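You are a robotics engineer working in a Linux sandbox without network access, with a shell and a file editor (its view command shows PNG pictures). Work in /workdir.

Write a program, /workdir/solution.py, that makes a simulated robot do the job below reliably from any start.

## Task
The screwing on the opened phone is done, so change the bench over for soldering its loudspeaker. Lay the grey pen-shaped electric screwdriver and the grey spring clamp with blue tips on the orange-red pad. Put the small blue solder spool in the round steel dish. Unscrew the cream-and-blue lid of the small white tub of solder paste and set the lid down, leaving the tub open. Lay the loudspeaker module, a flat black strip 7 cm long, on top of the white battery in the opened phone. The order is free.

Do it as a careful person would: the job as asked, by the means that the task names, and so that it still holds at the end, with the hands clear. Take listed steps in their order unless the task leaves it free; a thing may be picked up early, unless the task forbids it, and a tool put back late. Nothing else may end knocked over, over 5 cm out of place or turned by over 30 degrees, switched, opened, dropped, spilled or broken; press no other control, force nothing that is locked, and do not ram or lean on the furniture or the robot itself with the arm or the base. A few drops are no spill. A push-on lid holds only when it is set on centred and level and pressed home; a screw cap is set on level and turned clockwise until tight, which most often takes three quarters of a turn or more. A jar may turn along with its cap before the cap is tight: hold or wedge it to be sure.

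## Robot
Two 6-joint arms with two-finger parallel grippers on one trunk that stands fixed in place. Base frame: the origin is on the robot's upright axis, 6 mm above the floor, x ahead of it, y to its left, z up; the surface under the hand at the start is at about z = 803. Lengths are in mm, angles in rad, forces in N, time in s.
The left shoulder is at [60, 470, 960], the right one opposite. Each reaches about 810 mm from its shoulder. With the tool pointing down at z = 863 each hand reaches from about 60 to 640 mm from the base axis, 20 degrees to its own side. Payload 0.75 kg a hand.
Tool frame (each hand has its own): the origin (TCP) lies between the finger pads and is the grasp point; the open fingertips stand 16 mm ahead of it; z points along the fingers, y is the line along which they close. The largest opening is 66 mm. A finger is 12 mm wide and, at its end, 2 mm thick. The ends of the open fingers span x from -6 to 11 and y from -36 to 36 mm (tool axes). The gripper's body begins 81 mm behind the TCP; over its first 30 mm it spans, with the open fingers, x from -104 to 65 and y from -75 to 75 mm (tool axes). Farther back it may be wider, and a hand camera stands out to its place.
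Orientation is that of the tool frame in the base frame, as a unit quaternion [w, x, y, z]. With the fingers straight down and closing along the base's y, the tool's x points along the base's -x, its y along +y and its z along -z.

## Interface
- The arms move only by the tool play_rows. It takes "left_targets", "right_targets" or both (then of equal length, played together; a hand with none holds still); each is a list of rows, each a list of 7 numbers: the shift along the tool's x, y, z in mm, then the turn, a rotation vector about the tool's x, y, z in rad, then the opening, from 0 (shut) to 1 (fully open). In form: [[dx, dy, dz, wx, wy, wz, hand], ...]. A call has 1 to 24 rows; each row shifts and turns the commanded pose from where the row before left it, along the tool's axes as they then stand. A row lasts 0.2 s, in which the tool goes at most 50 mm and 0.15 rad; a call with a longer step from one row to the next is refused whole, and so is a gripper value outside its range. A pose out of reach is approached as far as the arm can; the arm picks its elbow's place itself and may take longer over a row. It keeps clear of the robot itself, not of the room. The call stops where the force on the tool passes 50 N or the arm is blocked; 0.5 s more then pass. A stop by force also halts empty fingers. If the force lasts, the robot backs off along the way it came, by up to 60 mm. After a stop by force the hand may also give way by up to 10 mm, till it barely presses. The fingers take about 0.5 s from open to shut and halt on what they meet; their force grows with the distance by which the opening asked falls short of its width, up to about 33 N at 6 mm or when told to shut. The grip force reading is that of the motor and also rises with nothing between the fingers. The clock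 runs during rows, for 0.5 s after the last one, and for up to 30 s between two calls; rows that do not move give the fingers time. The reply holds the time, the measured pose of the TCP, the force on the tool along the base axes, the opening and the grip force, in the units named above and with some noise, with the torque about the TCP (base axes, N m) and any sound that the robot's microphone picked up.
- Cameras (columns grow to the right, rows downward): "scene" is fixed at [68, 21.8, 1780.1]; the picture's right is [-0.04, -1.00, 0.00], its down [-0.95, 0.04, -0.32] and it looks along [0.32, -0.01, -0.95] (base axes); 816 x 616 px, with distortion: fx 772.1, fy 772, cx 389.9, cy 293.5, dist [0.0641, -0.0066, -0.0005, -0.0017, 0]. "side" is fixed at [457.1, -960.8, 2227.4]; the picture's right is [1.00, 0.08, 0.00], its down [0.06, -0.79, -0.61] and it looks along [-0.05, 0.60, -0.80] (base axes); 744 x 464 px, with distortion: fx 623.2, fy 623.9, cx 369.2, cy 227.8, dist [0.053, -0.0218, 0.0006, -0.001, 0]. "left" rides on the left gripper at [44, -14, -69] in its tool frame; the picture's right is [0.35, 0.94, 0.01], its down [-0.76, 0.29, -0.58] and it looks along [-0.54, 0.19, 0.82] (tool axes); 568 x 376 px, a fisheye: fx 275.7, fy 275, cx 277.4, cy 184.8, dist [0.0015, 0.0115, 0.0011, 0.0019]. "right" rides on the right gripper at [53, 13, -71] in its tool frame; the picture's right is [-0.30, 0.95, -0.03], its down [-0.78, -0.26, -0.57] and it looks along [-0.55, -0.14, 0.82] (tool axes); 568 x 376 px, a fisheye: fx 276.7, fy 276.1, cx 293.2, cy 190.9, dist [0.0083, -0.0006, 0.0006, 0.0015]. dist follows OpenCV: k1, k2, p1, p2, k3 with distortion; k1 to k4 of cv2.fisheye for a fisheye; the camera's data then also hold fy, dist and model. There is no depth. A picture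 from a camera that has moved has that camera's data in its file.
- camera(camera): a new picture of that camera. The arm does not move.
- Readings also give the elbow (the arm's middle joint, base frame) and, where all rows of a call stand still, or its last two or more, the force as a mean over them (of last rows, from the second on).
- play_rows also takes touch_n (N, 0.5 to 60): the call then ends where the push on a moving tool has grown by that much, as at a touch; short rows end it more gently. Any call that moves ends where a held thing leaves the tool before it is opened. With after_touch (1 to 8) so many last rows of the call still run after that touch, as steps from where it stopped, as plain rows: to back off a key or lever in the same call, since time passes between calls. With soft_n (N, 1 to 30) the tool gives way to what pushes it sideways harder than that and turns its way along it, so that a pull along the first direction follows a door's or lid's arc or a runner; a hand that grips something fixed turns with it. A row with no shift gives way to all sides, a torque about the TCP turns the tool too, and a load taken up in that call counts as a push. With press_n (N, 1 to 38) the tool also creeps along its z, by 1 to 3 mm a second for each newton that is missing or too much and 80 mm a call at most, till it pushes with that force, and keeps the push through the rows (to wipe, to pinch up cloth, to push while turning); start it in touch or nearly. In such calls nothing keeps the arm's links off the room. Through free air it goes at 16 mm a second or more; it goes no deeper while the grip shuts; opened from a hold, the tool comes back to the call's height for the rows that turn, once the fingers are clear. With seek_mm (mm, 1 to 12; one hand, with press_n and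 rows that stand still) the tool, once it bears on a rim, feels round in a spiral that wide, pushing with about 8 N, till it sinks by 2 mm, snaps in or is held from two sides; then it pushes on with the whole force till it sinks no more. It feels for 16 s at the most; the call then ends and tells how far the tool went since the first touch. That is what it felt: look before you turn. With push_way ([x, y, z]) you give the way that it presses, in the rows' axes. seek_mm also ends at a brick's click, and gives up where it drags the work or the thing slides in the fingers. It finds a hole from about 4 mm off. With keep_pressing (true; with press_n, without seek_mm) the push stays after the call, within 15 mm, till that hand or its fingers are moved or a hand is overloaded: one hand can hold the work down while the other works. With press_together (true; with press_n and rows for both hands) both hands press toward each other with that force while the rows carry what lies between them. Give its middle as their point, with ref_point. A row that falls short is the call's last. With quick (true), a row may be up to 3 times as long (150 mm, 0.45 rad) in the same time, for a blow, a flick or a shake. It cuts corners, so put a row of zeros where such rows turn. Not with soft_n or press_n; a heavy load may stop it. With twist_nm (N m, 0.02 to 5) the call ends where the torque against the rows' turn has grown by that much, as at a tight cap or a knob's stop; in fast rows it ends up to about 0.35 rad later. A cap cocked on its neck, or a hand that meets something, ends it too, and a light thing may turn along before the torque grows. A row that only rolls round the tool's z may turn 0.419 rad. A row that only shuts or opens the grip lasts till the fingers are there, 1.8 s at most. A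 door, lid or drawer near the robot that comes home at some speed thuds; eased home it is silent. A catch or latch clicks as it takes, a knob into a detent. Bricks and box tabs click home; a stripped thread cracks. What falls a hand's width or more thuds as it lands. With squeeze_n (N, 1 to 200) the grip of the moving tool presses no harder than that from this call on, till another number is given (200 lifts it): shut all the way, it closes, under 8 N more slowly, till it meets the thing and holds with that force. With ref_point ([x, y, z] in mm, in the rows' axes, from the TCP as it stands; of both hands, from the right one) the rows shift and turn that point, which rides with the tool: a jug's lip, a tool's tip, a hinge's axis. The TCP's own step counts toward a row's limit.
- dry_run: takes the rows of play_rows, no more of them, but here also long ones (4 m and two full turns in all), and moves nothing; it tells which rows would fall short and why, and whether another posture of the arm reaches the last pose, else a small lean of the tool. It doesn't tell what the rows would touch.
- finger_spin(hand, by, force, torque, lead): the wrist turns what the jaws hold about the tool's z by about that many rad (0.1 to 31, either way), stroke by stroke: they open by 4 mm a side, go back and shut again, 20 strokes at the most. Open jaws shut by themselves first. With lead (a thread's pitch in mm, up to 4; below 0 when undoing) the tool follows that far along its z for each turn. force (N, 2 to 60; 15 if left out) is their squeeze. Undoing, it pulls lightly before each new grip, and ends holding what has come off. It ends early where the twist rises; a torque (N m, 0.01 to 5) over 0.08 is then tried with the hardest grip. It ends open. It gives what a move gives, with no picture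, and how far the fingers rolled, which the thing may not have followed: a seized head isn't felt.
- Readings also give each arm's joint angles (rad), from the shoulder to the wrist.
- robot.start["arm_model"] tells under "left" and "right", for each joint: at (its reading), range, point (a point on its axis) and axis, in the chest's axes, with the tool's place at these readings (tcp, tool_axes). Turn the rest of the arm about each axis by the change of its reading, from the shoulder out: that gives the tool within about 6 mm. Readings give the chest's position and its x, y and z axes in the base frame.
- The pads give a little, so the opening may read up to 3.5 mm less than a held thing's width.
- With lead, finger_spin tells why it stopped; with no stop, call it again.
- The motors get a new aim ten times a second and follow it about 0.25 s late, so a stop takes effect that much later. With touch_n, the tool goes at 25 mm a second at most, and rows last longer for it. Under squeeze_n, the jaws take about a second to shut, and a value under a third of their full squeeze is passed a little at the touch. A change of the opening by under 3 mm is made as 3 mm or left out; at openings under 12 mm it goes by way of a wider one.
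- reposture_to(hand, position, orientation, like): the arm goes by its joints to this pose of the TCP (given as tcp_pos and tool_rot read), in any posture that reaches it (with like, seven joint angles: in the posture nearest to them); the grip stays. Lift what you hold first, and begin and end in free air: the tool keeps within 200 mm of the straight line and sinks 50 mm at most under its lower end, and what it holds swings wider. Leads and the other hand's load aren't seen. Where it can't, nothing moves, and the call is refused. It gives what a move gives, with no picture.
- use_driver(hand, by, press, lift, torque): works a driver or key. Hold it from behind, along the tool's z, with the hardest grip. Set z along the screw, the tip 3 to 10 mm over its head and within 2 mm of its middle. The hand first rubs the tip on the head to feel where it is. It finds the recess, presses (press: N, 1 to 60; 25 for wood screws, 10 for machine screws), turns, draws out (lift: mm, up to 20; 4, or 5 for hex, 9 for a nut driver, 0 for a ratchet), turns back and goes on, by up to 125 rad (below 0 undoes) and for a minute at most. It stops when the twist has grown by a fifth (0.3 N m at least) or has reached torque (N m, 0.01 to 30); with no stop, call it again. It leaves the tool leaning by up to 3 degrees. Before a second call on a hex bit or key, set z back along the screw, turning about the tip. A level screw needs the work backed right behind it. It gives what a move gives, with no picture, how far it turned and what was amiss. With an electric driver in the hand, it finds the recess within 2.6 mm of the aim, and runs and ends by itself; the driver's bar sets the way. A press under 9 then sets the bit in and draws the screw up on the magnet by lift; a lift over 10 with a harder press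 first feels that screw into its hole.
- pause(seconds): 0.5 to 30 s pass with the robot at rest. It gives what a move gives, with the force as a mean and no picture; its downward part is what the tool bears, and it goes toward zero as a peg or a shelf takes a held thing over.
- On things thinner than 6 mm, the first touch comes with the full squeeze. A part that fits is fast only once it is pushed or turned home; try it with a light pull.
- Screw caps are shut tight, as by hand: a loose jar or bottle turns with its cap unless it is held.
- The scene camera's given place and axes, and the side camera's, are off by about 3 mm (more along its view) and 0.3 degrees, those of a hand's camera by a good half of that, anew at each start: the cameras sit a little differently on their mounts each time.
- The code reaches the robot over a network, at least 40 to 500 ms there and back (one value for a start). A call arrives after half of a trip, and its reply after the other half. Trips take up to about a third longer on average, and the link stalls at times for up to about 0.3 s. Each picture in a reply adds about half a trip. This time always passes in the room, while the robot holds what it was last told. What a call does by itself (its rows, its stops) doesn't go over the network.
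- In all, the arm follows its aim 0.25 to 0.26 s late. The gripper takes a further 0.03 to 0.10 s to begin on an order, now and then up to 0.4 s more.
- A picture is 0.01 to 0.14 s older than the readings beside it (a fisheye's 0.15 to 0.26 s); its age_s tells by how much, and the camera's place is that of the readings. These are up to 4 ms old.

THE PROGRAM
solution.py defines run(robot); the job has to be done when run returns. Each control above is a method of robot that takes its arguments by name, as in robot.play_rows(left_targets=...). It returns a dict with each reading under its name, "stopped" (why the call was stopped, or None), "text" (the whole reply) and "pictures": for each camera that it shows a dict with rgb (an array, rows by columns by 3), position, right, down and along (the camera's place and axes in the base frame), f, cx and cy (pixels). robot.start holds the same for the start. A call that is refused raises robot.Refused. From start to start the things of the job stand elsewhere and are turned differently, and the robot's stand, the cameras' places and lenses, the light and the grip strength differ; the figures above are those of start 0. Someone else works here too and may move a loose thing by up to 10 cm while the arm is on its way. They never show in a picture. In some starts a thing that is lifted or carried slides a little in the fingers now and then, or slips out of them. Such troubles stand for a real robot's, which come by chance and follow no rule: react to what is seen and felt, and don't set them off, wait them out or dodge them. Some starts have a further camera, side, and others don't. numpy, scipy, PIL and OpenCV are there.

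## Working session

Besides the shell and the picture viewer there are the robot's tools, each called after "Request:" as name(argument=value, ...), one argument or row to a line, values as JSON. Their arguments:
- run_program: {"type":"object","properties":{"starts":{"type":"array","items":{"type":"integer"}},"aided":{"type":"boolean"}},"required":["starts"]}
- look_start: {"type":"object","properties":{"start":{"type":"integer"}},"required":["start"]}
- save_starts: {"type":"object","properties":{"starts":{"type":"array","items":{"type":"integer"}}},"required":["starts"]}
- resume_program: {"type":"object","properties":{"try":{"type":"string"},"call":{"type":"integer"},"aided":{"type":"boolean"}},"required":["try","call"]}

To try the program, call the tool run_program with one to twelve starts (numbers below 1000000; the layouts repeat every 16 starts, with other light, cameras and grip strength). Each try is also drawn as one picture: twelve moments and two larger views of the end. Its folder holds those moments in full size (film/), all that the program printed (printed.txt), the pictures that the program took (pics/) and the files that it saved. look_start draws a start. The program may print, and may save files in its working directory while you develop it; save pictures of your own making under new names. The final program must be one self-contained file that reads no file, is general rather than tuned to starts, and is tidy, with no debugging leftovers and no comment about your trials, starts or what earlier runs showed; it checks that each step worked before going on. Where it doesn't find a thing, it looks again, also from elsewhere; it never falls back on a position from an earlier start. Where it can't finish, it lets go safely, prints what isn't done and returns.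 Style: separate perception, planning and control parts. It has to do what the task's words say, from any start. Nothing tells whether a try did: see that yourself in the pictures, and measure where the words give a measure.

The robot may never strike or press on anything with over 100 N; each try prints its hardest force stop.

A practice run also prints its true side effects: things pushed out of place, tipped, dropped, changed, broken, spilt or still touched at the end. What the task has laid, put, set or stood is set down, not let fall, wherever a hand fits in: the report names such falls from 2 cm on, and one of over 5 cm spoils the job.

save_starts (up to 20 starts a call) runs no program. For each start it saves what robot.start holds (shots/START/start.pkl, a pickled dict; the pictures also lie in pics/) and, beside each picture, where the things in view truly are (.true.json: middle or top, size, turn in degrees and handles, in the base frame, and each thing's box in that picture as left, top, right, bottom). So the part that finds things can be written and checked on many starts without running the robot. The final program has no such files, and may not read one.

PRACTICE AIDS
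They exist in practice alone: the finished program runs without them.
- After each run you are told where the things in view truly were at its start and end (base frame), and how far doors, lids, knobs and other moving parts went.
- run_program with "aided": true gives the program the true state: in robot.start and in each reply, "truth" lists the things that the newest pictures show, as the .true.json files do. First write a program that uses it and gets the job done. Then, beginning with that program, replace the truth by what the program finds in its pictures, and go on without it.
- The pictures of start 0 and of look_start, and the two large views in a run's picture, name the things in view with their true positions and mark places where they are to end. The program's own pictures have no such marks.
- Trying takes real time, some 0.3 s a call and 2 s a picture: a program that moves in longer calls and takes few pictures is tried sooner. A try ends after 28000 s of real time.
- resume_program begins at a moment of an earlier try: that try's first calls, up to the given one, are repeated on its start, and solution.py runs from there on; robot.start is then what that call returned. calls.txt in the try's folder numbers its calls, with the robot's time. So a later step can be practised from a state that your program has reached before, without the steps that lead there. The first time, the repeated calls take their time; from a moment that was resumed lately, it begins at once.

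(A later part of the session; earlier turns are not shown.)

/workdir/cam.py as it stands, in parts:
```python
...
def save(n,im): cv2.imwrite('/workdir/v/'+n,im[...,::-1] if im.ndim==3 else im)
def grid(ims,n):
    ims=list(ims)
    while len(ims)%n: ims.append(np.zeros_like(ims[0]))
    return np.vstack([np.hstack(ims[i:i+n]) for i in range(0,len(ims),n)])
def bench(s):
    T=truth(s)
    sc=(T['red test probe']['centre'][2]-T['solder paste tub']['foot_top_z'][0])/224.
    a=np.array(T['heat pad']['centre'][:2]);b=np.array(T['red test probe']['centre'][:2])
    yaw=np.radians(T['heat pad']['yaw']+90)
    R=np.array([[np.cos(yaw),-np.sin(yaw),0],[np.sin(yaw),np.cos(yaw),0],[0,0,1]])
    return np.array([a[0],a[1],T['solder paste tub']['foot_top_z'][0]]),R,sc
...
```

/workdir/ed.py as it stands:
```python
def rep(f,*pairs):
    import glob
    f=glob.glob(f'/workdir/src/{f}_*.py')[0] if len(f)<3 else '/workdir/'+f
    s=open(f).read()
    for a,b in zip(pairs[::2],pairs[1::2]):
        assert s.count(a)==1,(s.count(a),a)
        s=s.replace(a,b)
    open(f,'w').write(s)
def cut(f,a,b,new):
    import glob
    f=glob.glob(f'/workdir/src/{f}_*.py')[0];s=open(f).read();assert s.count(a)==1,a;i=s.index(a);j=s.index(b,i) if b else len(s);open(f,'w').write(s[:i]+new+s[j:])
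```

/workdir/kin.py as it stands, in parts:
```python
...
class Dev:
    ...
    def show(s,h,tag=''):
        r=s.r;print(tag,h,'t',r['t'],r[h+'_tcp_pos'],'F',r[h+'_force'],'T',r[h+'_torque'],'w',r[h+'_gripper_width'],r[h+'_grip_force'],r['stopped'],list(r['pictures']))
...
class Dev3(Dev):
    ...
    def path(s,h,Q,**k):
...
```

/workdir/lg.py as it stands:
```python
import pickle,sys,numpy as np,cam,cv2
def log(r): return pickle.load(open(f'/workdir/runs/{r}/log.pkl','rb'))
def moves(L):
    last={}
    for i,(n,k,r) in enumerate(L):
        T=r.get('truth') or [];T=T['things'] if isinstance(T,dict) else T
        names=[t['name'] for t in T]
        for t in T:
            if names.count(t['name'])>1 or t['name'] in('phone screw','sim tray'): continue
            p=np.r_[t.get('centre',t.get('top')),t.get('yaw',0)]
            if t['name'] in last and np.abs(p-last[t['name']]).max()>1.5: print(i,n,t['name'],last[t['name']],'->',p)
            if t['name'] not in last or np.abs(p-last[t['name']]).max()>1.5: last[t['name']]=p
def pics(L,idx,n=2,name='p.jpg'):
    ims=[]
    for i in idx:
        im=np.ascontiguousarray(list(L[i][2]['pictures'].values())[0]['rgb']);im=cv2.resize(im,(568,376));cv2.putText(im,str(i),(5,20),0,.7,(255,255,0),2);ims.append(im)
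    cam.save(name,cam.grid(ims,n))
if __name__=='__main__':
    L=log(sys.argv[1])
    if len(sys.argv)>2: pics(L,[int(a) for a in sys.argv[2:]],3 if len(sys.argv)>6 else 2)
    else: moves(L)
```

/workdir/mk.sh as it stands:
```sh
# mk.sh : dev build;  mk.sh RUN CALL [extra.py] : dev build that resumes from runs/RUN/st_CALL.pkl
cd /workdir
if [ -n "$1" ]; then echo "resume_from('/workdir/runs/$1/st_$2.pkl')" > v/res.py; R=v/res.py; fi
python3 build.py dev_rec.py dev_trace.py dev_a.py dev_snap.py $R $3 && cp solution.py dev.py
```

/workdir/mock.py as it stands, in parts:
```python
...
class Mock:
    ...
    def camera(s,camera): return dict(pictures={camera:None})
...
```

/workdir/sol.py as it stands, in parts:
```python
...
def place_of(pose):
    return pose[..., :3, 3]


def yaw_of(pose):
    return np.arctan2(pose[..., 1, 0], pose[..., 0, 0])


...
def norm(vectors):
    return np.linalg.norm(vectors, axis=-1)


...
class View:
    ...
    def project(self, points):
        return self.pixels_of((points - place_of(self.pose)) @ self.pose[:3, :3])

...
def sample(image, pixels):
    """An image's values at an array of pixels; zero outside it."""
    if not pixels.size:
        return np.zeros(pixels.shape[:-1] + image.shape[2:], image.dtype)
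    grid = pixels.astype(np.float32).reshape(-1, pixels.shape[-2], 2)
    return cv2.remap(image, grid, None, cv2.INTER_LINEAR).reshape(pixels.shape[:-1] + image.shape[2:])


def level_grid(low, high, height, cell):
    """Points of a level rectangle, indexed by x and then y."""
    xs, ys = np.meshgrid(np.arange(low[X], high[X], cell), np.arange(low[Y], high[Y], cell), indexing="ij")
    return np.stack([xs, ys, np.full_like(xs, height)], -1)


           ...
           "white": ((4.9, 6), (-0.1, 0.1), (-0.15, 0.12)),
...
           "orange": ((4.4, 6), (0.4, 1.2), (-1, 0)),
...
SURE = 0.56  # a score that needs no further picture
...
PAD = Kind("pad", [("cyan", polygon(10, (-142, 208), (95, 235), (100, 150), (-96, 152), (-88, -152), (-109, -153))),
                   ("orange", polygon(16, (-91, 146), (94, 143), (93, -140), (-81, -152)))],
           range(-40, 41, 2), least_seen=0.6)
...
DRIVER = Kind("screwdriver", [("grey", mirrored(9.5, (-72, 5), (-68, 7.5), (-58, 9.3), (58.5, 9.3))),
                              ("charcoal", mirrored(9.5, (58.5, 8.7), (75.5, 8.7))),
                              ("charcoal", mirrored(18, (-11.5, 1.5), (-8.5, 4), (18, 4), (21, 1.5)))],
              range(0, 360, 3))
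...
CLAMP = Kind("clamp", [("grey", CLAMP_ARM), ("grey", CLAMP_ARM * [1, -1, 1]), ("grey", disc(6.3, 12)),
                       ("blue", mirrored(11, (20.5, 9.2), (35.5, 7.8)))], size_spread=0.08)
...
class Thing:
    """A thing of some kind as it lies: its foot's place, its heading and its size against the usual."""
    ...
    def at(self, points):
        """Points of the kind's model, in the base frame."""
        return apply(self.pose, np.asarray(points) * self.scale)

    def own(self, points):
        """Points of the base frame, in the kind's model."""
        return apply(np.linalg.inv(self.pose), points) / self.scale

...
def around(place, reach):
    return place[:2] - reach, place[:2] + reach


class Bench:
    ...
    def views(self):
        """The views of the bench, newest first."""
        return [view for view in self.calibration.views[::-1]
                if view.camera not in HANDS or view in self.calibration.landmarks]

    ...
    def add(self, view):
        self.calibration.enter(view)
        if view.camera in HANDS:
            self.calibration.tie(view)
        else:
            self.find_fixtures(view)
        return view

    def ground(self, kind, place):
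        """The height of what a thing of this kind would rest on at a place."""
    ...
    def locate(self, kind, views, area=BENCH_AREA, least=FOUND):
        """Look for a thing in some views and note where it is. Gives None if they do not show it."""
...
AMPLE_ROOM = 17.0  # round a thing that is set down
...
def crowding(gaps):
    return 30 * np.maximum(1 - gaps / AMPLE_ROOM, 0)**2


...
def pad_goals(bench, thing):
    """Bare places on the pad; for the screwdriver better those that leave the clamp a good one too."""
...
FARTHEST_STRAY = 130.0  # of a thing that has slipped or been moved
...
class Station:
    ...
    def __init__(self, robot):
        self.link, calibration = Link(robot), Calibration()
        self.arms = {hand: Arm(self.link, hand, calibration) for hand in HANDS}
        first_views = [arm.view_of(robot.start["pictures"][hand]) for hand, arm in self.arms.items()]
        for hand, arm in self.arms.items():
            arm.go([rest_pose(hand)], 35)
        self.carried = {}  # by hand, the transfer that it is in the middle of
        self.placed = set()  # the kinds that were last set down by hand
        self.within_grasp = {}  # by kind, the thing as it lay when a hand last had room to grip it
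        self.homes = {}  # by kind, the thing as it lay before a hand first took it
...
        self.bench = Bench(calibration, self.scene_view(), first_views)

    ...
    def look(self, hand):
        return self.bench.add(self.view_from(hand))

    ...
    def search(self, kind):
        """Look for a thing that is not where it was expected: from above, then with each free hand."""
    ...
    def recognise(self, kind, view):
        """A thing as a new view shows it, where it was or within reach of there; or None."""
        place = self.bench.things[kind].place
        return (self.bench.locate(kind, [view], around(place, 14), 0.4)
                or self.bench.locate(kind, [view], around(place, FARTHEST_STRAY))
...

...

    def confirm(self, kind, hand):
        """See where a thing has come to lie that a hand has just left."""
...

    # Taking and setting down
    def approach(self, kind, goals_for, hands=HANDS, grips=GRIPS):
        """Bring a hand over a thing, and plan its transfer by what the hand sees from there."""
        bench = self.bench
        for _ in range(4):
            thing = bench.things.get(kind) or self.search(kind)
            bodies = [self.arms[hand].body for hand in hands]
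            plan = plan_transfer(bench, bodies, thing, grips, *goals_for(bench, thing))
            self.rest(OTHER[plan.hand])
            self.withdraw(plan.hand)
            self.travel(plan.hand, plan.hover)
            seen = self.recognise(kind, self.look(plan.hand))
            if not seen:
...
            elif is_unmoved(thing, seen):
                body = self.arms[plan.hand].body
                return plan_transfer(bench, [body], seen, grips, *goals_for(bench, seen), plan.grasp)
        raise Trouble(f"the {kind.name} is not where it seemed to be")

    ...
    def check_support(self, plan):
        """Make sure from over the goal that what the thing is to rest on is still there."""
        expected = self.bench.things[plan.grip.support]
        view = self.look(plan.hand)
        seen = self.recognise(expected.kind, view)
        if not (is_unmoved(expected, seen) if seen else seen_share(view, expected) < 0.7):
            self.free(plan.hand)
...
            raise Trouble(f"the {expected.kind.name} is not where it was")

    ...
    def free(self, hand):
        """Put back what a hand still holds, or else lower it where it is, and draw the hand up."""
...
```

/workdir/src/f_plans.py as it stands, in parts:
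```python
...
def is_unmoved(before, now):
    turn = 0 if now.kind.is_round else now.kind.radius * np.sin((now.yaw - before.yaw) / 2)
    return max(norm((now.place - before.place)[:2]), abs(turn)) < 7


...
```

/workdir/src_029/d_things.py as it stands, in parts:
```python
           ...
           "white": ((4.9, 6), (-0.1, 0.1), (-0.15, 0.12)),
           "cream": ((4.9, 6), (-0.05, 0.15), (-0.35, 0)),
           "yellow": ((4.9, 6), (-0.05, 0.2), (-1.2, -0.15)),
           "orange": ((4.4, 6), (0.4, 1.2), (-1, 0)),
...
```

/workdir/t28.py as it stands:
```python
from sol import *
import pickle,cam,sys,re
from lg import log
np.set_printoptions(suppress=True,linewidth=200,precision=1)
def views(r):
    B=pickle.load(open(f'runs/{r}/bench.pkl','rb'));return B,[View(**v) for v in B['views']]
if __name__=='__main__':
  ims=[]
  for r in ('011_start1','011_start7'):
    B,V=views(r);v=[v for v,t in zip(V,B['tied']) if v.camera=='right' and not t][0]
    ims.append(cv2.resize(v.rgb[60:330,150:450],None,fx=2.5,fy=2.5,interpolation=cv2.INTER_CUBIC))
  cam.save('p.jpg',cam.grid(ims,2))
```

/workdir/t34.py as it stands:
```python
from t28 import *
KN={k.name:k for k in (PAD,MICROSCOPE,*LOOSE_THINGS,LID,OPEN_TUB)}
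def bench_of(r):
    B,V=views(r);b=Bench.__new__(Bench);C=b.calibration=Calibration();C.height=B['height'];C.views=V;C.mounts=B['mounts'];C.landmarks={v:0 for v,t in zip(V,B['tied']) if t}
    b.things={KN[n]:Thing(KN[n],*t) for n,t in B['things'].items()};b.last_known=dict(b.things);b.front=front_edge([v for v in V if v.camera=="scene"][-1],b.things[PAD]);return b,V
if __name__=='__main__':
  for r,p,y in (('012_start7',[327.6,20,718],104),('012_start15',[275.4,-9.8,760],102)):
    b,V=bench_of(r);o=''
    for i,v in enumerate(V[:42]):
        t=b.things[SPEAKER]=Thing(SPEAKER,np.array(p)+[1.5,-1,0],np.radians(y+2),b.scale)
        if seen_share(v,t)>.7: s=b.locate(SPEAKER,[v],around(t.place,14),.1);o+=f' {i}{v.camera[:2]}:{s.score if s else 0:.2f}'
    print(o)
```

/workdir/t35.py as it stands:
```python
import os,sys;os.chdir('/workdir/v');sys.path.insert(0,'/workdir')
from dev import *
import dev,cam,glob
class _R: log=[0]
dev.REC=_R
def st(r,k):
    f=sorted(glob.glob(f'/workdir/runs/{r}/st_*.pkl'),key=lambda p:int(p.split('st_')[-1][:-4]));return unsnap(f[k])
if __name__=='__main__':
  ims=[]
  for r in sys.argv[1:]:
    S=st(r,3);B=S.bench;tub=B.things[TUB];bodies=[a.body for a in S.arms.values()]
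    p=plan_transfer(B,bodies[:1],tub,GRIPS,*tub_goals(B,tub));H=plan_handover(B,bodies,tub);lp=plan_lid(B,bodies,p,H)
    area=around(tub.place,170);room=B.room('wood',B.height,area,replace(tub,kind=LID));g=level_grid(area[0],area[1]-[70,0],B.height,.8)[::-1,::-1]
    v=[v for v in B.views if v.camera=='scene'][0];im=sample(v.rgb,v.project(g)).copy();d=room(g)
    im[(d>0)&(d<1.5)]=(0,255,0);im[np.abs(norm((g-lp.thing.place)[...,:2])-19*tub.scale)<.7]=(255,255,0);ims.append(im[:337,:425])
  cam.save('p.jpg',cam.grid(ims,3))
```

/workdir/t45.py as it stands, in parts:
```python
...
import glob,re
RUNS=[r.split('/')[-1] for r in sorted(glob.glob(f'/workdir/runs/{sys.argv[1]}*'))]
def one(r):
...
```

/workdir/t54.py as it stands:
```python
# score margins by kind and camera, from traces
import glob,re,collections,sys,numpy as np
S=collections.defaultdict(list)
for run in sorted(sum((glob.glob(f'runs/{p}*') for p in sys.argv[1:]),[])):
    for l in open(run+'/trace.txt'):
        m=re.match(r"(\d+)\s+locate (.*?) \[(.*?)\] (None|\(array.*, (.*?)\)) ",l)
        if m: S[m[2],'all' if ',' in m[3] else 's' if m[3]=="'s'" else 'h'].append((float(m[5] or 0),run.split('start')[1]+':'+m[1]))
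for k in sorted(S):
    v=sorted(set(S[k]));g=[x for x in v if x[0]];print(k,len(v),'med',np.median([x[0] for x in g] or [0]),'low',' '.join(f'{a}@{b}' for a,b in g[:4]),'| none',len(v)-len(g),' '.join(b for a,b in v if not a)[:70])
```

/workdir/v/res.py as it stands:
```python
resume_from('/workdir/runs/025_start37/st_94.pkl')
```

```bash
cd /workdir && export OMP_NUM_THREADS=1 OPENBLAS_NUM_THREADS=1 && python3 - <<'E'
from ed import *
rep('d','"cream": ((4.9, 6), (-0.05, 0.15), (-0.35, 0)),','"cream": ((4.7, 6), (-0.07, 0.15), (-0.35, 0)),',
 '"yellow": ((4.9, 6), (-0.05, 0.2), (-1.2, -0.15)),','"yellow": ((4.6, 6), (-0.08, 0.2), (-1.2, -0.15)),')
rep('h','''        self.homes = {}  # by kind, the thing as it lay before a hand first took it
''','''        self.homes = {}  # by kind, the thing as it lay before a hand first took it
        self.faint = set()  # the kinds that show poorly in a hand's view, as under glare
''','''        return (self.bench.locate(kind, [view], around(place, 14), 0.4)
                or self.bench.locate(kind, [view], around(place, FARTHEST_STRAY)))

    def confirm(self, kind, hand):
        """See where a thing has come to lie that a hand has just left."""
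        return self.recognise(kind, self.look(hand)) or self.search(kind)
''','''        return (self.bench.locate(kind, [view], around(place, 14), 0.4)
                or self.bench.locate(kind, [view], around(place, FARTHEST_STRAY))
                or (self.bench.locate(kind, [view], around(place, 8), 0.15) if kind in self.faint else None))

    def find_again(self, kind):
        """Search for a thing that a hand's view did not show. If it is there after all, less is asked of such views."""
        expected, found = self.bench.things[kind], self.search(kind)
        if found.score > SURE and is_unmoved(expected, found):
            self.faint.add(kind)
        return found

    def confirm(self, kind, hand):
        """See where a thing has come to lie that a hand has just left."""
        return self.recognise(kind, self.look(hand)) or self.find_again(kind)
''','''            if not seen:
                self.search(kind)
''','''            if not seen:
                self.find_again(kind)
''','''            self.free(plan.hand)
            self.search(expected.kind)
''','''            self.free(plan.hand)
            self.find_again(expected.kind)
''')
E
sh mk.sh; cat dev_snap.py; cat t42.py; sed -n 260,300p src/f_plans.py
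```

```text
class _Pk(pickle.Pickler):
    def persistent_id(s,o):
        if isinstance(o,Kind): return ('K',[k for k,v in globals().items() if v is o][0])
        if isinstance(o,Rec): return ('R',0)
        if isinstance(o,type) and globals().get(o.__name__) is o and o.__module__==Kind.__module__: return ('K',o.__name__)
class _Un(pickle.Unpickler):
    def persistent_load(s,p): return globals()[p[1]] if p[0]=='K' else globals().get('REC')
View.__getstate__=lambda s:{k:v for k,v in s.__dict__.items() if k!='shades'}
SNAPPED=set()
def snap(S):
    n=len(REC.log)-1
    if n not in SNAPPED and len(SNAPPED)<9:
        SNAPPED.add(n)
        with open(f'st_{n}.pkl','wb') as f: _Pk(f).dump(S.__dict__)
def unsnap(path):
    S=Station.__new__(Station);S.__dict__=_Un(open(path,'rb')).load();S.__dict__.setdefault("within_grasp",{});S.__dict__.setdefault("homes",{});S.bench.__dict__.setdefault("last_known",dict(S.bench.things));[a.__dict__.setdefault("doubt",0.) for a in S.arms.values()];S.bench.__dict__.setdefault("front",front_edge([v for v in S.bench.views if v.camera=="scene"][0],S.bench.things[PAD]));return S
_wt=work_through
def work_through(S,step):
    if not step.is_done(S): snap(S);P('STEP',step.words)
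    _wt(S,step)
def resume_from(path):
    def init(s,r): ST.append(s);s.__dict__=unsnap(path).__dict__
    Station.__init__=init;Station.survey=lambda s:None
from t34 import *
import sys
b,V=bench_of(sys.argv[1]);S=[v for v in V if v.camera=='scene'];p=b.things[PAD]
g=p.at(level_grid((-270,-380),(140,420),0,.65)[::-1,::-1]);g[...,2]=b.height+4
ims=[cv2.remap(v.rgb,v.project(g).astype(np.float32),None,cv2.INTER_CUBIC) for v in (S[0],S[-1])]
cam.save('p.jpg',np.vstack(ims))


def battery_goals(bench, thing):
    phone, slants = bench.things[PHONE], np.radians(np.arange(-40, 41, 5))
    return turned_about(phone.at([[0, 0, 10]]), phone.yaw + np.r_[slants, slants + np.pi]), 40 * np.tile(slants**2, 2)


def drag_goals(former, bench, thing):
    """Poses nearer the bench's front; with the tail about where it was, if the thing has slid from elsewhere."""
    tail = [TOUCHES[thing.kind].spots[0], 0, 0]
    back = (former.at(tail) - thing.at(tail)) * [1, 1, 0] if former else np.zeros(3)
    lengths = np.array([6, 0, 14] if 12 < norm(back) < 60 else [24, 16, 32])
    offsets = back * (12 < norm(back) < 60) - lengths[:, None] * bench.things[PAD].pose[:3, X]
    return shift(offsets) @ thing.pose, 10.0 * np.arange(3)


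def tub_goals(home, bench, tub):
    """Places near where a tub stood at first, better those that leave room to take the loudspeaker."""
    home = home or tub
    places = home.place + [(x, y, 0) for x, y in itertools.product((0, -8, 8, -16), (0, 8, 16, 24))]
    room = bench.room("wood", bench.height, around(home.place, 70), tub)(places)
    speaker = bench.things.get(SPEAKER)
    in_the_way = np.maximum(55 - norm(places - speaker.place), 0) if speaker else 0
    costs = 0.2 * norm(places - home.place) + in_the_way + 5 * np.maximum(tub.scale * tub.kind.radius - room, 0)
    return turned_about(places, [home.yaw]), costs


def lid_goals(bench, lid, keep_off=()):
    """Bare places on the bench, near the lid but away from some places and to their left."""
    area = around(lid.place, 170)
    room = bench.room("wood", bench.height, area, lid)
    goals, costs = bare_goals(lid, room, area, bench.height, ANY_YAW[::3])
    for place in keep_off:
        offsets = (place_of(goals) - place)[:, :2]
        costs += 8 * np.maximum(58 - norm(offsets), 0) + 20 * (offsets[:, Y] < 0)
    return goals, costs + 0.1 * norm(place_of(goals) - lid.place)


def is_unmoved(before, now):
    turn = 0 if now.kind.is_round else now.kind.radius * np.sin((now.yaw - before.yaw) / 2)
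    return max(norm((now.place - before.place)[:2]), abs(turn)) < 7
```

```bash
cd /workdir && export OMP_NUM_THREADS=1 OPENBLAS_NUM_THREADS=1 && sed -i 's/S.__dict__.setdefault("homes",{});/S.__dict__.setdefault("homes",{});S.__dict__.setdefault("faint",set());/' dev_snap.py && sh mk.sh && cat > t55.py <<'E'
# end state of many runs, from the last scene picture
from t34 import *
import sys,glob
ims=[]
for run in sorted(glob.glob(f'runs/{sys.argv[1]}*')):
    b,V=bench_of(run[5:]);v=[v for v in V if v.camera=='scene'][-1];p=b.things[PAD]
    g=p.at(level_grid((-265,-180),(115,440),0,1.15)[::-1,::-1]);g[...,2]=b.height+8
    im=cv2.remap(v.rgb,v.project(g).astype(np.float32),None,cv2.INTER_CUBIC);cv2.putText(im,run.split('start')[1],(5,20),0,.7,(255,255,0),2);ims.append(im)
cam.save('p.jpg',cam.grid(ims,3))
E
python3 t55.py 029; cp v/p.jpg v/q.jpg; python3 - <<'E'
import sys;sys.path.insert(0,'/workdir')
from lg import *
ims=[]
for r,i in (('48',92),('50',188),('55',173),('49',221)):
    L=log('029_start'+r);i=min((j for j in range(len(L)) if L[j][0]=='camera'),key=lambda j:abs(j-i))
    im=np.ascontiguousarray(list(L[i][2]['pictures'].values())[0]['rgb']);im=cv2.resize(im,(568,376));cv2.putText(im,f'{r}:{i}',(5,20),0,.7,(255,255,0),2);ims.append(im)
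cam.save('p.jpg',cam.grid(ims,2))
E
```

```text
(no output)
```

View /workdir/v/q.jpg

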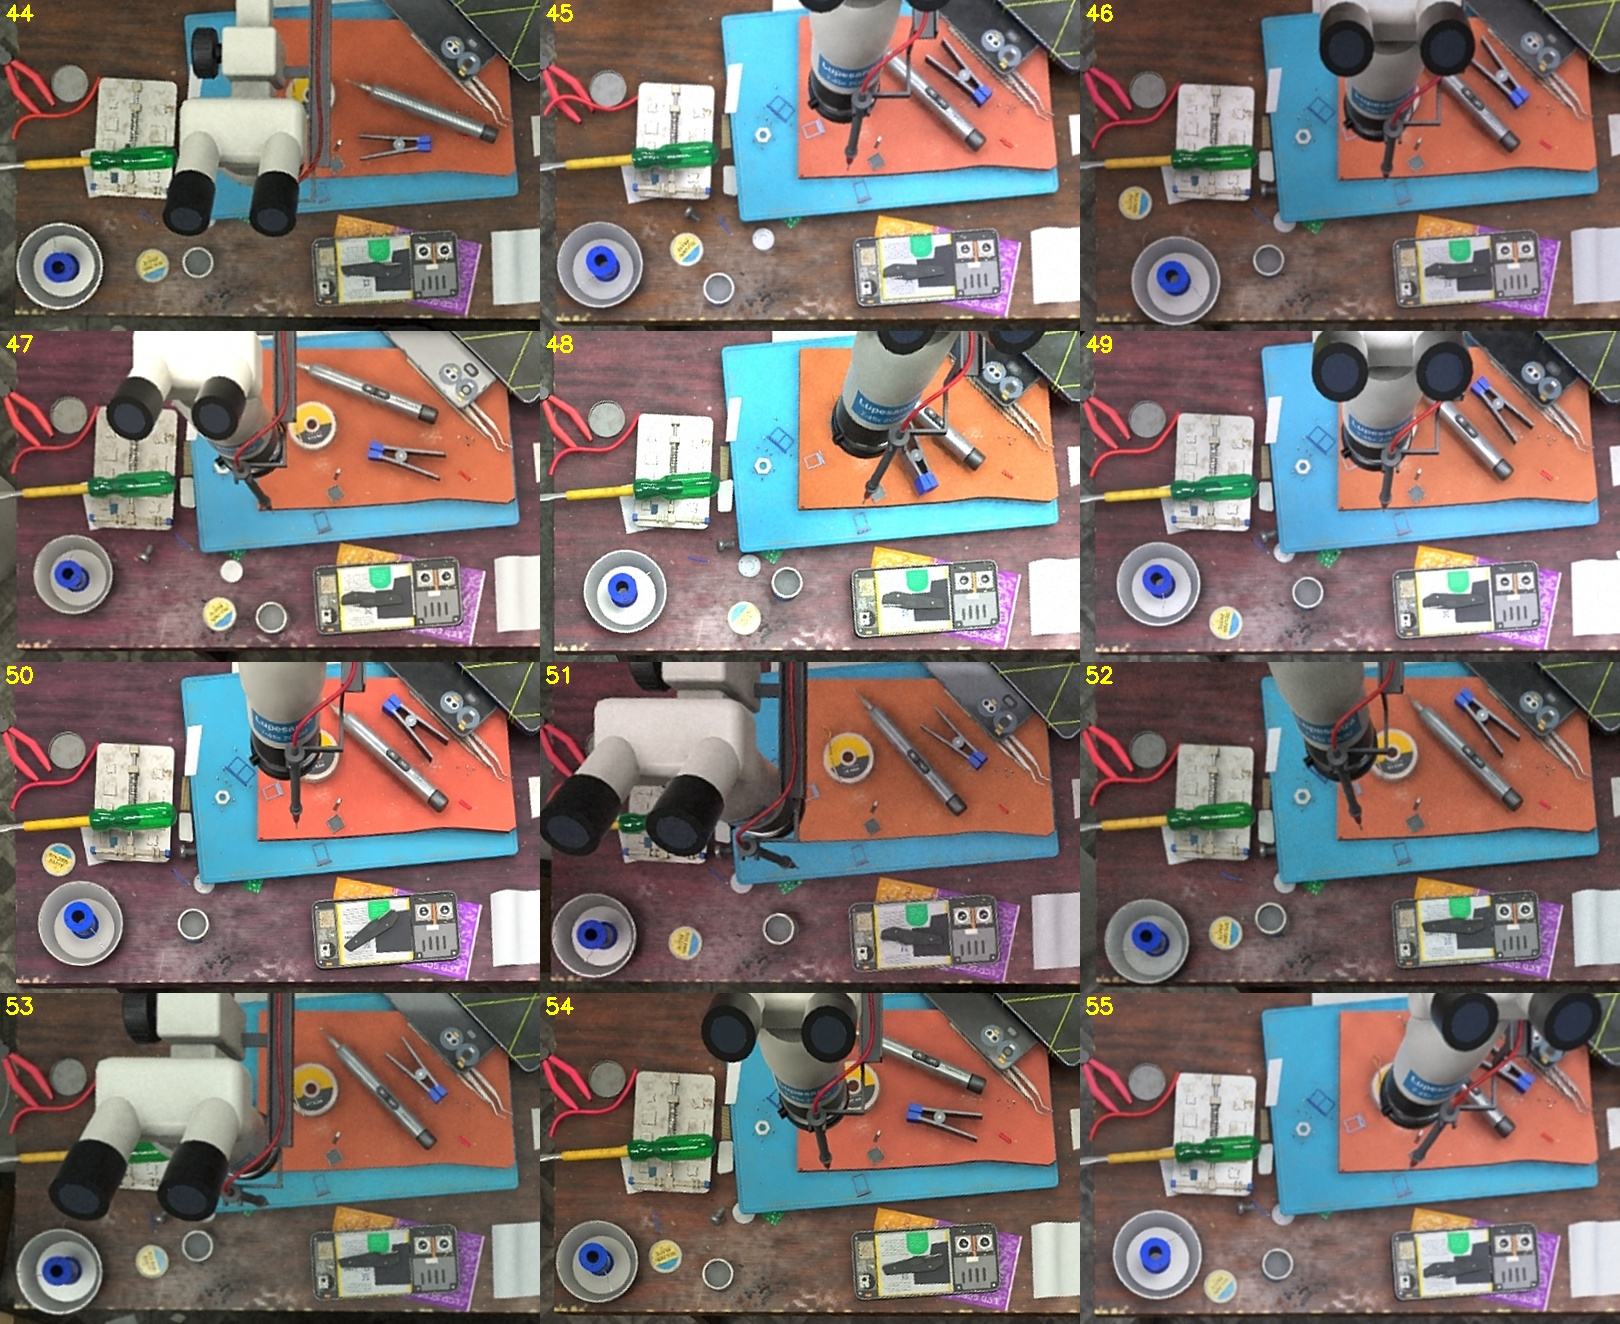

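View /workdir/v/p.jpg

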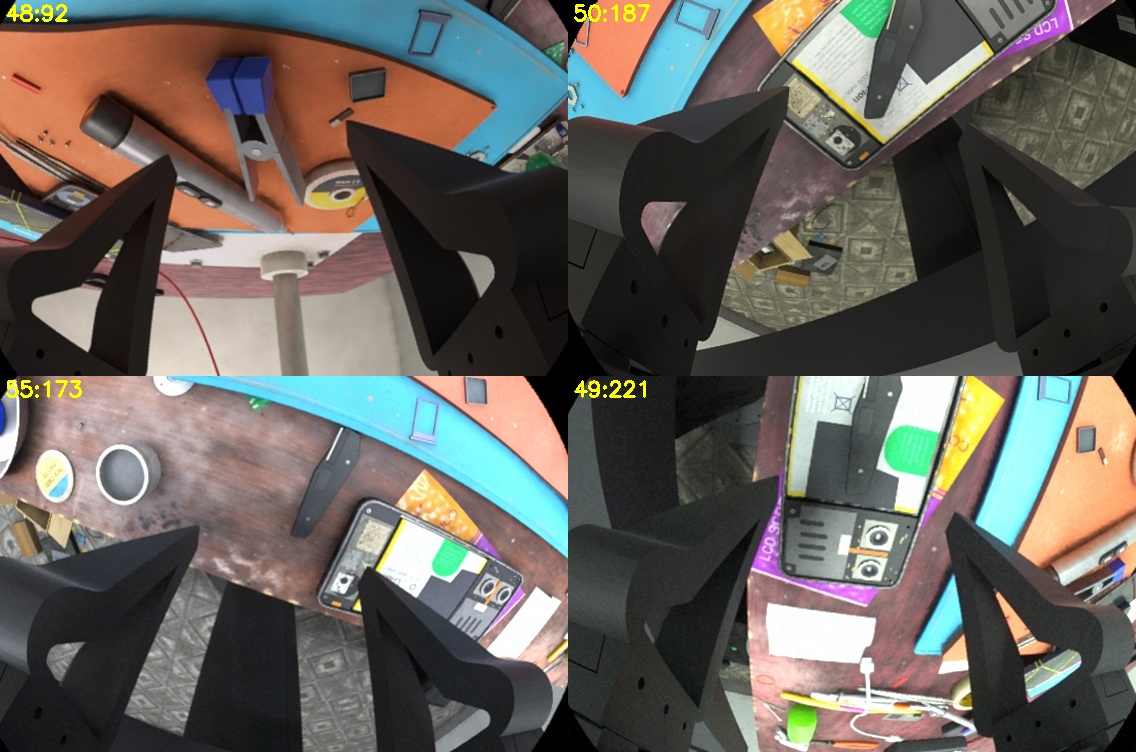

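```bash
cd /workdir && export OMP_NUM_THREADS=1 OPENBLAS_NUM_THREADS=1; grep -v '  go ' runs/029_start48/trace.txt | awk '/STEP lay the screwdriver/,/STEP open/' | grep -v ' add '| cut -c1-150; cat t45.py
```

```text
58 STEP lay the screwdriver on the pad
59  move l 1 [300.3 478.4 997.9] miss [ 0.3 -1.6 -2.1] 0.3 F [ 2.5 -0.7 -9.4] w 65.5
61  move r 1 [ 422.1 -138.7  851.6] miss [ 0.2 -0.2 -0.3] 0.3 F [-11.9  -9.3   2.1] w 65.9
63  locate screwdriver ['r'] (array([413.2, -91. , 804.3]), 280, 1.004, 0.77) 0.7s
63 approach screwdriver right cost 14 [28.1 -0.   3.3] yaw 0 pitch 22 goal [548.7 -12.  819.8]
65  move r 1 [ 420.5 -133.5  842. ] miss [-0.1 -0.7 -1.2] 0.3 F [-13.2 -11.5   2.9] w 26.1
66  move r 1 [ 419.2 -118.4  808.8] miss [1.1 0.3 1.1] 0.3 F [-12.9 -11.3   6.4] w 25.7
67  grip (np.float64(18.668665910874395), 200.0, 'screwdriver') 16.0 32.9 [ 419.4 -116.7  807.4]
68  move r 1 [ 421.5 -130.2  839.3] miss [-0.4  0.7 -3.7] 0.3 F [14.5 12.  -7.9] w 16.0
68 take 
69  move r 2 [532.3 -32.7 842.1] miss [-0.7  0.6 -0.9] 0.2 F [-21.3 -21.6  -1.3] w 16.0
72  move r 1 [525.3 -40.4 850.8] miss [-0.3  1.4 -1. ] 0.4 F [22.  20.9 -4.2] w 25.0
73 set_down 
75  locate screwdriver ['r'] (array([550.9, -11.3, 819.8]), 230, 0.998, 0.66) 0.4s
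75 transfer screwdriver 
75 STEP lay the clamp on the pad
77  move r 2 [ 376.3 -241.4  850.8] miss [ 1.   1.  -0.9] 0.5 F [14.7  8.9 -5.5] w 65.5
79  locate clamp ['r'] (array([ 354.4, -241.6,  803.9]), 358, 1.11, 0.74) 0.9s
79 approach clamp right cost 39 [ 3.3 -0.   2.9] yaw 0 pitch 22 goal [500.7   6.  819.6]
81  move r 1 [ 372.9 -241.6  843.7] miss [ 0.1  0.7 -0.6] 0.1 F [3.9 1.2 6.9] w 33.5
82  move r 1 [ 357.9 -241.1  806.1] miss [ 0.2  0.6 -0.7] 0.4 F [3.1 0.6 5.8] w 33.5
83  grip (np.float64(19.9783668585619), 22, 'clamp') 19.5 19.2 [ 357.3 -240.6  805. ]
84  move r 1 [ 372.7 -240.2  840.2] miss [ 0.2  1.  -2.3] 0.4 F [ -1.3  -0.4 -10.4] w 19.5
84 take 
86  move r 2 [499.7   4.2 842.9] miss [1.  0.5 0.5] 0.4 F [-19.1 -23.4   0.3] w 19.5
89  move r 1 [489.8  -2.4 849.5] miss [ 0.9 -0.3 -2.1] 0.3 F [19.7 24.5 -4.3] w 35.5
90 set_down 
92  locate clamp ['r'] (array([509.9,   4.4, 819.4]), 209, 1.025, 0.66) 0.9s
92 transfer clamp 
92 STEP open the tub and set its lid down
from t35 import *
import glob,re
RUNS=[r.split('/')[-1] for r in sorted(glob.glob(f'/workdir/runs/{sys.argv[1]}*'))]
def one(r):
    S=st(r,1);b=S.bench;p=b.things[PAD];o=r
    g=p.at(level_grid((-100,-160),(100,150),16,1.0)[::-1,::-1]);v=[v for v in b.views if v.camera=='scene'][0]
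    im=sample(v.rgb,v.project(g)).copy();d=b.room('orange',b.ground(DRIVER,p.place),around(p.place,170),b.things[DRIVER])(g);im[d<1]//=3
    for k in (DRIVER,CLAMP):
        t=b.things[k];pl=plan_transfer(b,[a.body for a in S.arms.values()],t,GRIPS,*pad_goals(b,t));t=pl.thing_at(pl.release);b.note(t)
        for x,y,_ in p.own(t.at(t.kind.edges)): cv2.circle(im,(int(150-y),int(100-x)),0,(0,255,0))
        o+=f' {pl.hand} {pl.cost:.0f} {p.own(t.place)[:2].round()} {np.degrees(t.yaw-p.yaw):.0f}'
    print(o,flush=True);return im
if __name__=='__main__':
    from multiprocessing import Pool
    with Pool(2) as P_: cam.save('p.jpg',cam.grid(P_.map(one,RUNS),4))
```

```bash
cd /workdir && export OMP_NUM_THREADS=1 OPENBLAS_NUM_THREADS=1 && timeout 500 python3 t45.py 029 && cp v/p.jpg v/q.jpg && python3 - <<'E'
import sys;sys.path.insert(0,'/workdir')
from lg import *
L=log('029_start48')
ims=[cv2.resize(np.ascontiguousarray(L[i][2]['pictures']['right']['rgb'][0:260,130:430]),None,fx=2,fy=2,interpolation=cv2.INTER_CUBIC) for i in (79,92)]
q=cv2.imread('v/q.jpg')[...,::-1]
cam.save('p.jpg',np.vstack([q,cv2.resize(cam.grid(ims,2),(q.shape[1],520))]))
E
```

```text
029_start44 right 6 [10. -1.] -126 right 9 [-39.  13.] 64
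029_start46 right 10 [-2.  4.] -137 right 19 [ 20. -40.] -127
029_start47 right 8 [31.  4.] -111 right 3 [-35. -21.] 79
029_start45 right 19 [-9. -7.] -134 right 33 [ 19. -46.] -134
029_start48 right 14 [ 4. -2.] -132 right 39 [ 20. -44.] -122
029_start50 right 7 [-2. -2.] -133 right 15 [ 29. -36.] 47
029_start49 right 5 [-2.  4.] -137 right 10 [ 24. -32.] 43
029_start51 right 6 [-2.  4.] -139 right 12 [ 17. -43.] -129
029_start52 right 4 [-2. -2.] -134 right 10 [ 26. -36.] 46
029_start54 right 4 [32.  2.] -113 right 4 [-34. -20.] 77
029_start55 right 15 [-2.  5.] -136 right 24 [ 21. -38.] -126
029_start53 right 18 [-9. -7.] -136 right 35 [ 17. -45.] -136
```

View /workdir/v/p.jpg

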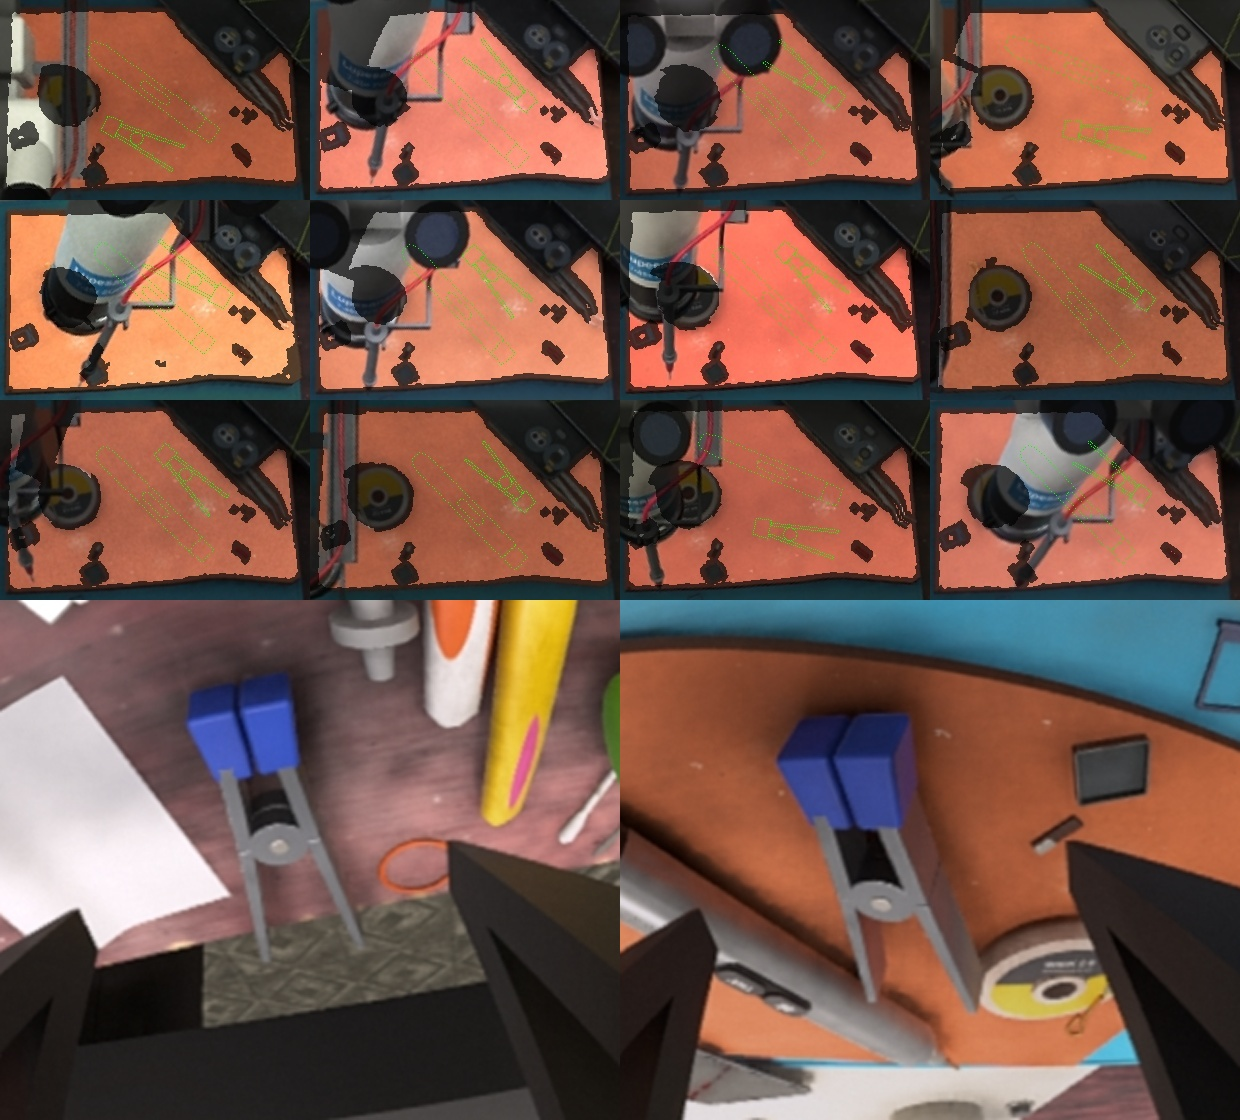

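```bash
cd /workdir && export OMP_NUM_THREADS=1 OPENBLAS_NUM_THREADS=1 && cat t35.py | head -12; grep -n -A8 'def well_seen' src/*.py; cat > t56.py <<'E'
from t34 import *
b,V=bench_of('029_start48');p=b.things[PAD]
L=log('029_start48');idx=[i for i,x in enumerate(L) if x[0]=='camera'];n=2+idx.index(79)+1
print(len(V),len(idx),[v.camera[0] for v in V[:n]])
ims=[]
for m in (n-2,n-1,n):
    b.calibration.views=V[:m]
    t=b.things[CLAMP]=Thing(CLAMP,np.array([354.4,-241.6,803.9]),np.radians(-2),1.11)
    b.things[DRIVER]=Thing(DRIVER,np.array([550.9,-11.3,819.8]),np.radians(230),.998)
    g=p.at(level_grid((-100,-160),(100,150),16,.6)[::-1,::-1]);v=V[m-1]
    room=b.room('orange',b.ground(DRIVER,p.place),around(p.place,170),t)
    im=sample(v.rgb,v.project(g)).copy();im[room(g)<1]//=2
    G,c=pad_goals(b,t)
    near=np.flatnonzero(norm(place_of(G)[:,:2]-[500.7,6])<5)
    for i in [c.argmin()]+([near[c[near].argmin()]] if len(near) else []):
        u=replace(t,place=place_of(G[i]),yaw=yaw_of(G[i]));print(m,u.place,np.degrees(u.yaw),c[i],room(u.at(t.kind.edges)).min())
        for x,y,_ in p.own(u.at(t.kind.edges)): cv2.circle(im,(int((150-y)/.6),int((100-x)/.6)),0,(0,255,0))
    ims.append(im)
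cam.save('p.jpg',cam.grid(ims,3))
E
python3 t56.py
```

```text
import os,sys;os.chdir('/workdir/v');sys.path.insert(0,'/workdir')
from dev import *
import dev,cam,glob
class _R: log=[0]
dev.REC=_R
def st(r,k):
    f=sorted(glob.glob(f'/workdir/runs/{r}/st_*.pkl'),key=lambda p:int(p.split('st_')[-1][:-4]));return unsnap(f[k])
if __name__=='__main__':
  ims=[]
  for r in sys.argv[1:]:
    S=st(r,3);B=S.bench;tub=B.things[TUB];bodies=[a.body for a in S.arms.values()]
    p=plan_transfer(B,bodies[:1],tub,GRIPS,*tub_goals(B,tub));H=plan_handover(B,bodies,tub);lp=plan_lid(B,bodies,p,H)
src/c_calibration.py:17:def well_seen(view, points):
src/c_calibration.py-18-    """Which points a view shows from not too flat an angle."""
src/c_calibration.py-19-    rays = place_of(view.pose) - points
src/c_calibration.py-20-    return (sample(view.valid, view.project(points)) > 0) & (rays[..., Z] > 0.55 * norm(rays))
src/c_calibration.py-21-
src/c_calibration.py-22-
src/c_calibration.py-23-def landmarks_of(view, height):
src/c_calibration.py-24-    """Points of a level, spread evenly over a view's picture."""
src/c_calibration.py-25-    grid = level_grid(*BENCH_AREA, height, 3.0)
30 28 ['s', 'l', 'r', 'l', 'l', 'l', 'l', 'l', 'r', 'r', 'r', 'r', 'r', 's', 'l', 'l', 'l', 'r', 'r', 'r']
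18 [572.4 -42.2 819.7] -130.0 4.924071714291554 11.76353
18 [500.4   5.8 819.7] -149.99999999999997 21.42305849911873 1.875
19 [572.4 -48.2 819.7] -130.0 9.666067172293097 11.134514
19 [500.4   5.8 819.7] -149.99999999999997 21.42305849911873 1.875
20 [572.4 -48.2 819.7] -130.0 9.666067172293097 11.134514
20 [500.4   5.8 819.7] -149.99999999999997 21.42305849911873 1.875
```

View /workdir/v/p.jpg

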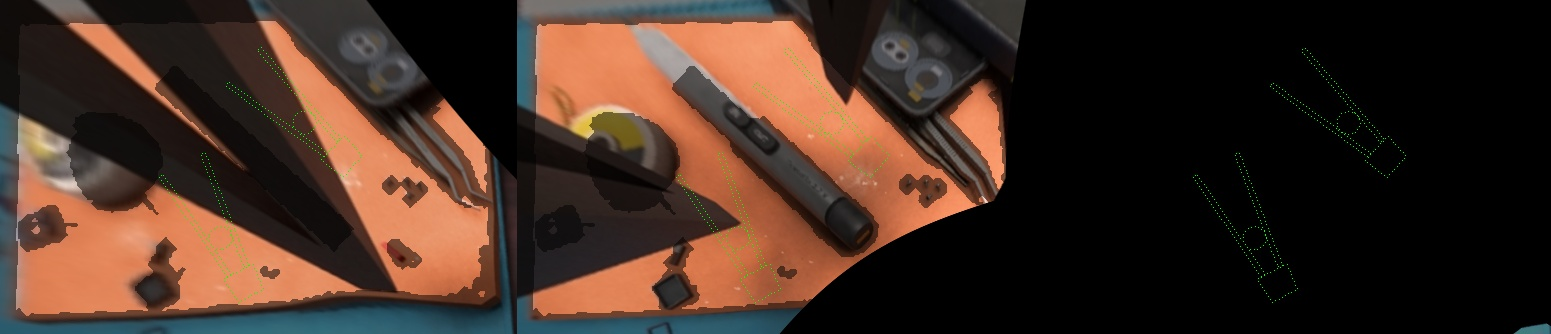

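```bash
cd /workdir && export OMP_NUM_THREADS=1 OPENBLAS_NUM_THREADS=1 && python3 - <<'E'
from ed import *
rep('f','''    return 30 * np.maximum(1 - gaps / AMPLE_ROOM, 0)**2
''','''    return 30 * np.maximum(1 - gaps / AMPLE_ROOM, 0)**2 + 2.5 * np.maximum(7 - gaps, 0)**2
''')
E
sh mk.sh; timeout 400 python3 t45.py 029; printf 'STEPS=STEPS[:4]\nROUNDS=1\n' > v/x4.py; printf 'STEPS=STEPS[:2]\nROUNDS=1\n' > v/x2.py; cat exp4.py; sh mk.sh 029_start49 90 v/x4.py
```

```text
029_start44 right 6 [10. -1.] -126 right 9 [-39.  13.] 64
029_start46 right 10 [-2.  4.] -137 right 19 [ 20. -40.] -127
029_start47 right 8 [31.  4.] -111 right 3 [-35. -21.] 79
029_start45 right 19 [-9. -7.] -134 right 33 [ 19. -46.] -134
029_start48 right 14 [ 4. -2.] -132 right 39 [ 20. -44.] -122
029_start50 right 7 [-2. -2.] -133 right 15 [ 29. -36.] 47
029_start49 right 5 [-2.  4.] -137 right 10 [ 24. -32.] 43
029_start51 right 6 [-2.  4.] -139 right 12 [ 17. -43.] -129
029_start52 right 4 [-2. -2.] -134 right 10 [ 26. -36.] 46
029_start54 right 4 [32.  2.] -113 right 4 [-34. -20.] 77
029_start55 right 15 [-2.  5.] -136 right 24 [ 21. -38.] -126
029_start53 right 18 [-9. -7.] -136 right 35 [ 17. -45.] -136
# each kind is let fall once in the middle of its first carry
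_cr=Station.carry;DROP=[SPOOL,TUB,LID,OPEN_TUB,SPEAKER]
def cr(S,plan,goal):
    if plan.thing.kind in DROP:
        DROP.remove(plan.thing.kind);a=S.arms[plan.hand]
        sp=S.space(plan.hand,plan.thing.scale*plan.grip.lift-MARGIN-3,[plan.thing.kind]);r=find_route(replace(sp,brink=S.bench.front@shift([MARGIN,0,0])),a.pose,goal)
        ps=[a.pose,*r];way=np.vstack([straight_way(a.hand,x,y,8,.085)[1:] for x,y in zip(ps,ps[1:])]);n=max(2,int(len(way)*FR))
        a.follow(way[:n]);a.order=(a.width+5)/66;a.follow(way[n:n+2]);a.open_to(0);P('DROPPED',plan.thing.kind.name)
        raise Trouble('dropped')
    return _cr(S,plan,goal)
Station.carry=cr
FR=.55
```

Request:
resume_program(
  try="029_start49",
  call=90,
  aided=true,
)

```text
start 49: the program ran to its end; ended at 427 s after 74 calls; force stops 0; side effects: none; picture: runs/031_start49/film.png
truly, at the start (base frame, mm): electric screwdriver middle [338.0, -78.0, 783.0], turned -85.0 degrees; heat pad middle [472.0, -12.0, 789.0], turned -93.0 degrees; solder spool middle [302.0, 230.0, 787.0], turned 52.0 degrees; parts dish top [318.0, 340.0, 776.0], turned -105.0 degrees; solder paste tub middle [305.0, 172.0, 783.0], turned -96.0 degrees; loudspeaker module middle [315.0, 100.0, 776.0], turned -3.0 degrees; phone battery middle [283.0, 10.0, 781.0], turned -90.0 degrees; spring clamp middle [263.0, -216.0, 780.0], turned -3.0 degrees; microscope head middle [386.0, 99.0, 1114.0], slid to -0.0 (shut -20.0, open 20.0); red test probe middle [343.0, 93.0, 990.0], turned 100.0 degrees; focus knob middle [470.0, 135.0, 1114.0], turned to -0.0 degrees (shut -150.0, open 150.0); tighten button middle [339.0, -74.0, 793.0], slid to -0.0 (shut 0.0, open 1.0); loosen button middle [340.0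, -90.0, 793.0], slid to -0.0 (shut 0.0, open 1.0); heat-shrink sleeve middle [413.0, -97.0, 795.0], turned -132.0 degrees; screwdriver bit middle [331.0, 5.0, 784.0], turned to 0.0 degrees (shut 0.0, open 360.0); opened phone middle [283.0, -4.0, 781.0], turned -89.0 degrees
truly, at the end (base frame, mm): electric screwdriver middle [470.0, -6.0, 799.0], turned -140.0 degrees; heat pad middle [472.0, -12.0, 789.0], turned -93.0 degrees; solder spool middle [308.0, 338.0, 791.0], turned 84.0 degrees; parts dish top [316.0, 338.0, 776.0], turned -106.0 degrees; solder paste tub middle [304.0, 171.0, 783.0], turned -92.0 degrees; loudspeaker module middle [315.0, 100.0, 776.0], turned -3.0 degrees; phone battery middle [283.0, 10.0, 781.0], turned -90.0 degrees; spring clamp middle [486.0, -46.0, 796.0], turned 40.0 degrees; 9 V battery middle [376.0, -554.0, 799.0], turned -93.0 degrees; pliers arm middle [363.0, -472.0, 778.0], turned to 0.0 degrees (shut 0.0, open 28.0); spray trigger middle [252.0, -412.0, 784.0], turned to -0.0 degrees (shut 0.0, open 22.0); orange pliers middle [358.0, -461.0, 778.0], turned -7.0 degrees; alcohol sprayer middle [268.0, -369.0, 788.0], turned 0.0 degrees; parts dish middle [316.0, 338.0, 784.0], turned -106.0 degrees; large USB connector middle [439.0, -430.0, 778.0], turned -22.0 degrees; cotton bud middle [240.0, -339.0, 776.0], turned -70.0 degrees
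truly, parts that move: microscope head slides from -20 (shut) to 20 (open) mm: -0 at the start, -0 to -0 on the way, -0 at the end; focus knob turns from -150 (shut) to 150 (open) degrees: -0 at the start, -0 to -0 on the way, -0 at the end; tighten button slides from 0 (shut) to 1 (open) mm: -0 at the start, -0 to -0 on the way, -0 at the end; loosen button slides from 0 (shut) to 1 (open) mm: -0 at the start, -0 to -0 on the way, -0 at the end; screwdriver bit turns from 0 (shut) to 360 (open) degrees: 0 at the start, 0 to 0 on the way, 0 at the end; pliers arm turns from 0 (shut) to 28 (open) degrees: 0 at the start, 0 to 0 on the way, 0 at the end; spray trigger turns from 0 (shut) to 22 (open) degrees: -0 at the start, -0 to -0 on the way, -0 at the end; sprung jaw slides from 0 (shut) to 15 (open) mm: -0 at the start, -0 to -0 on the way, -0 at the end
The bench is changed over.
```

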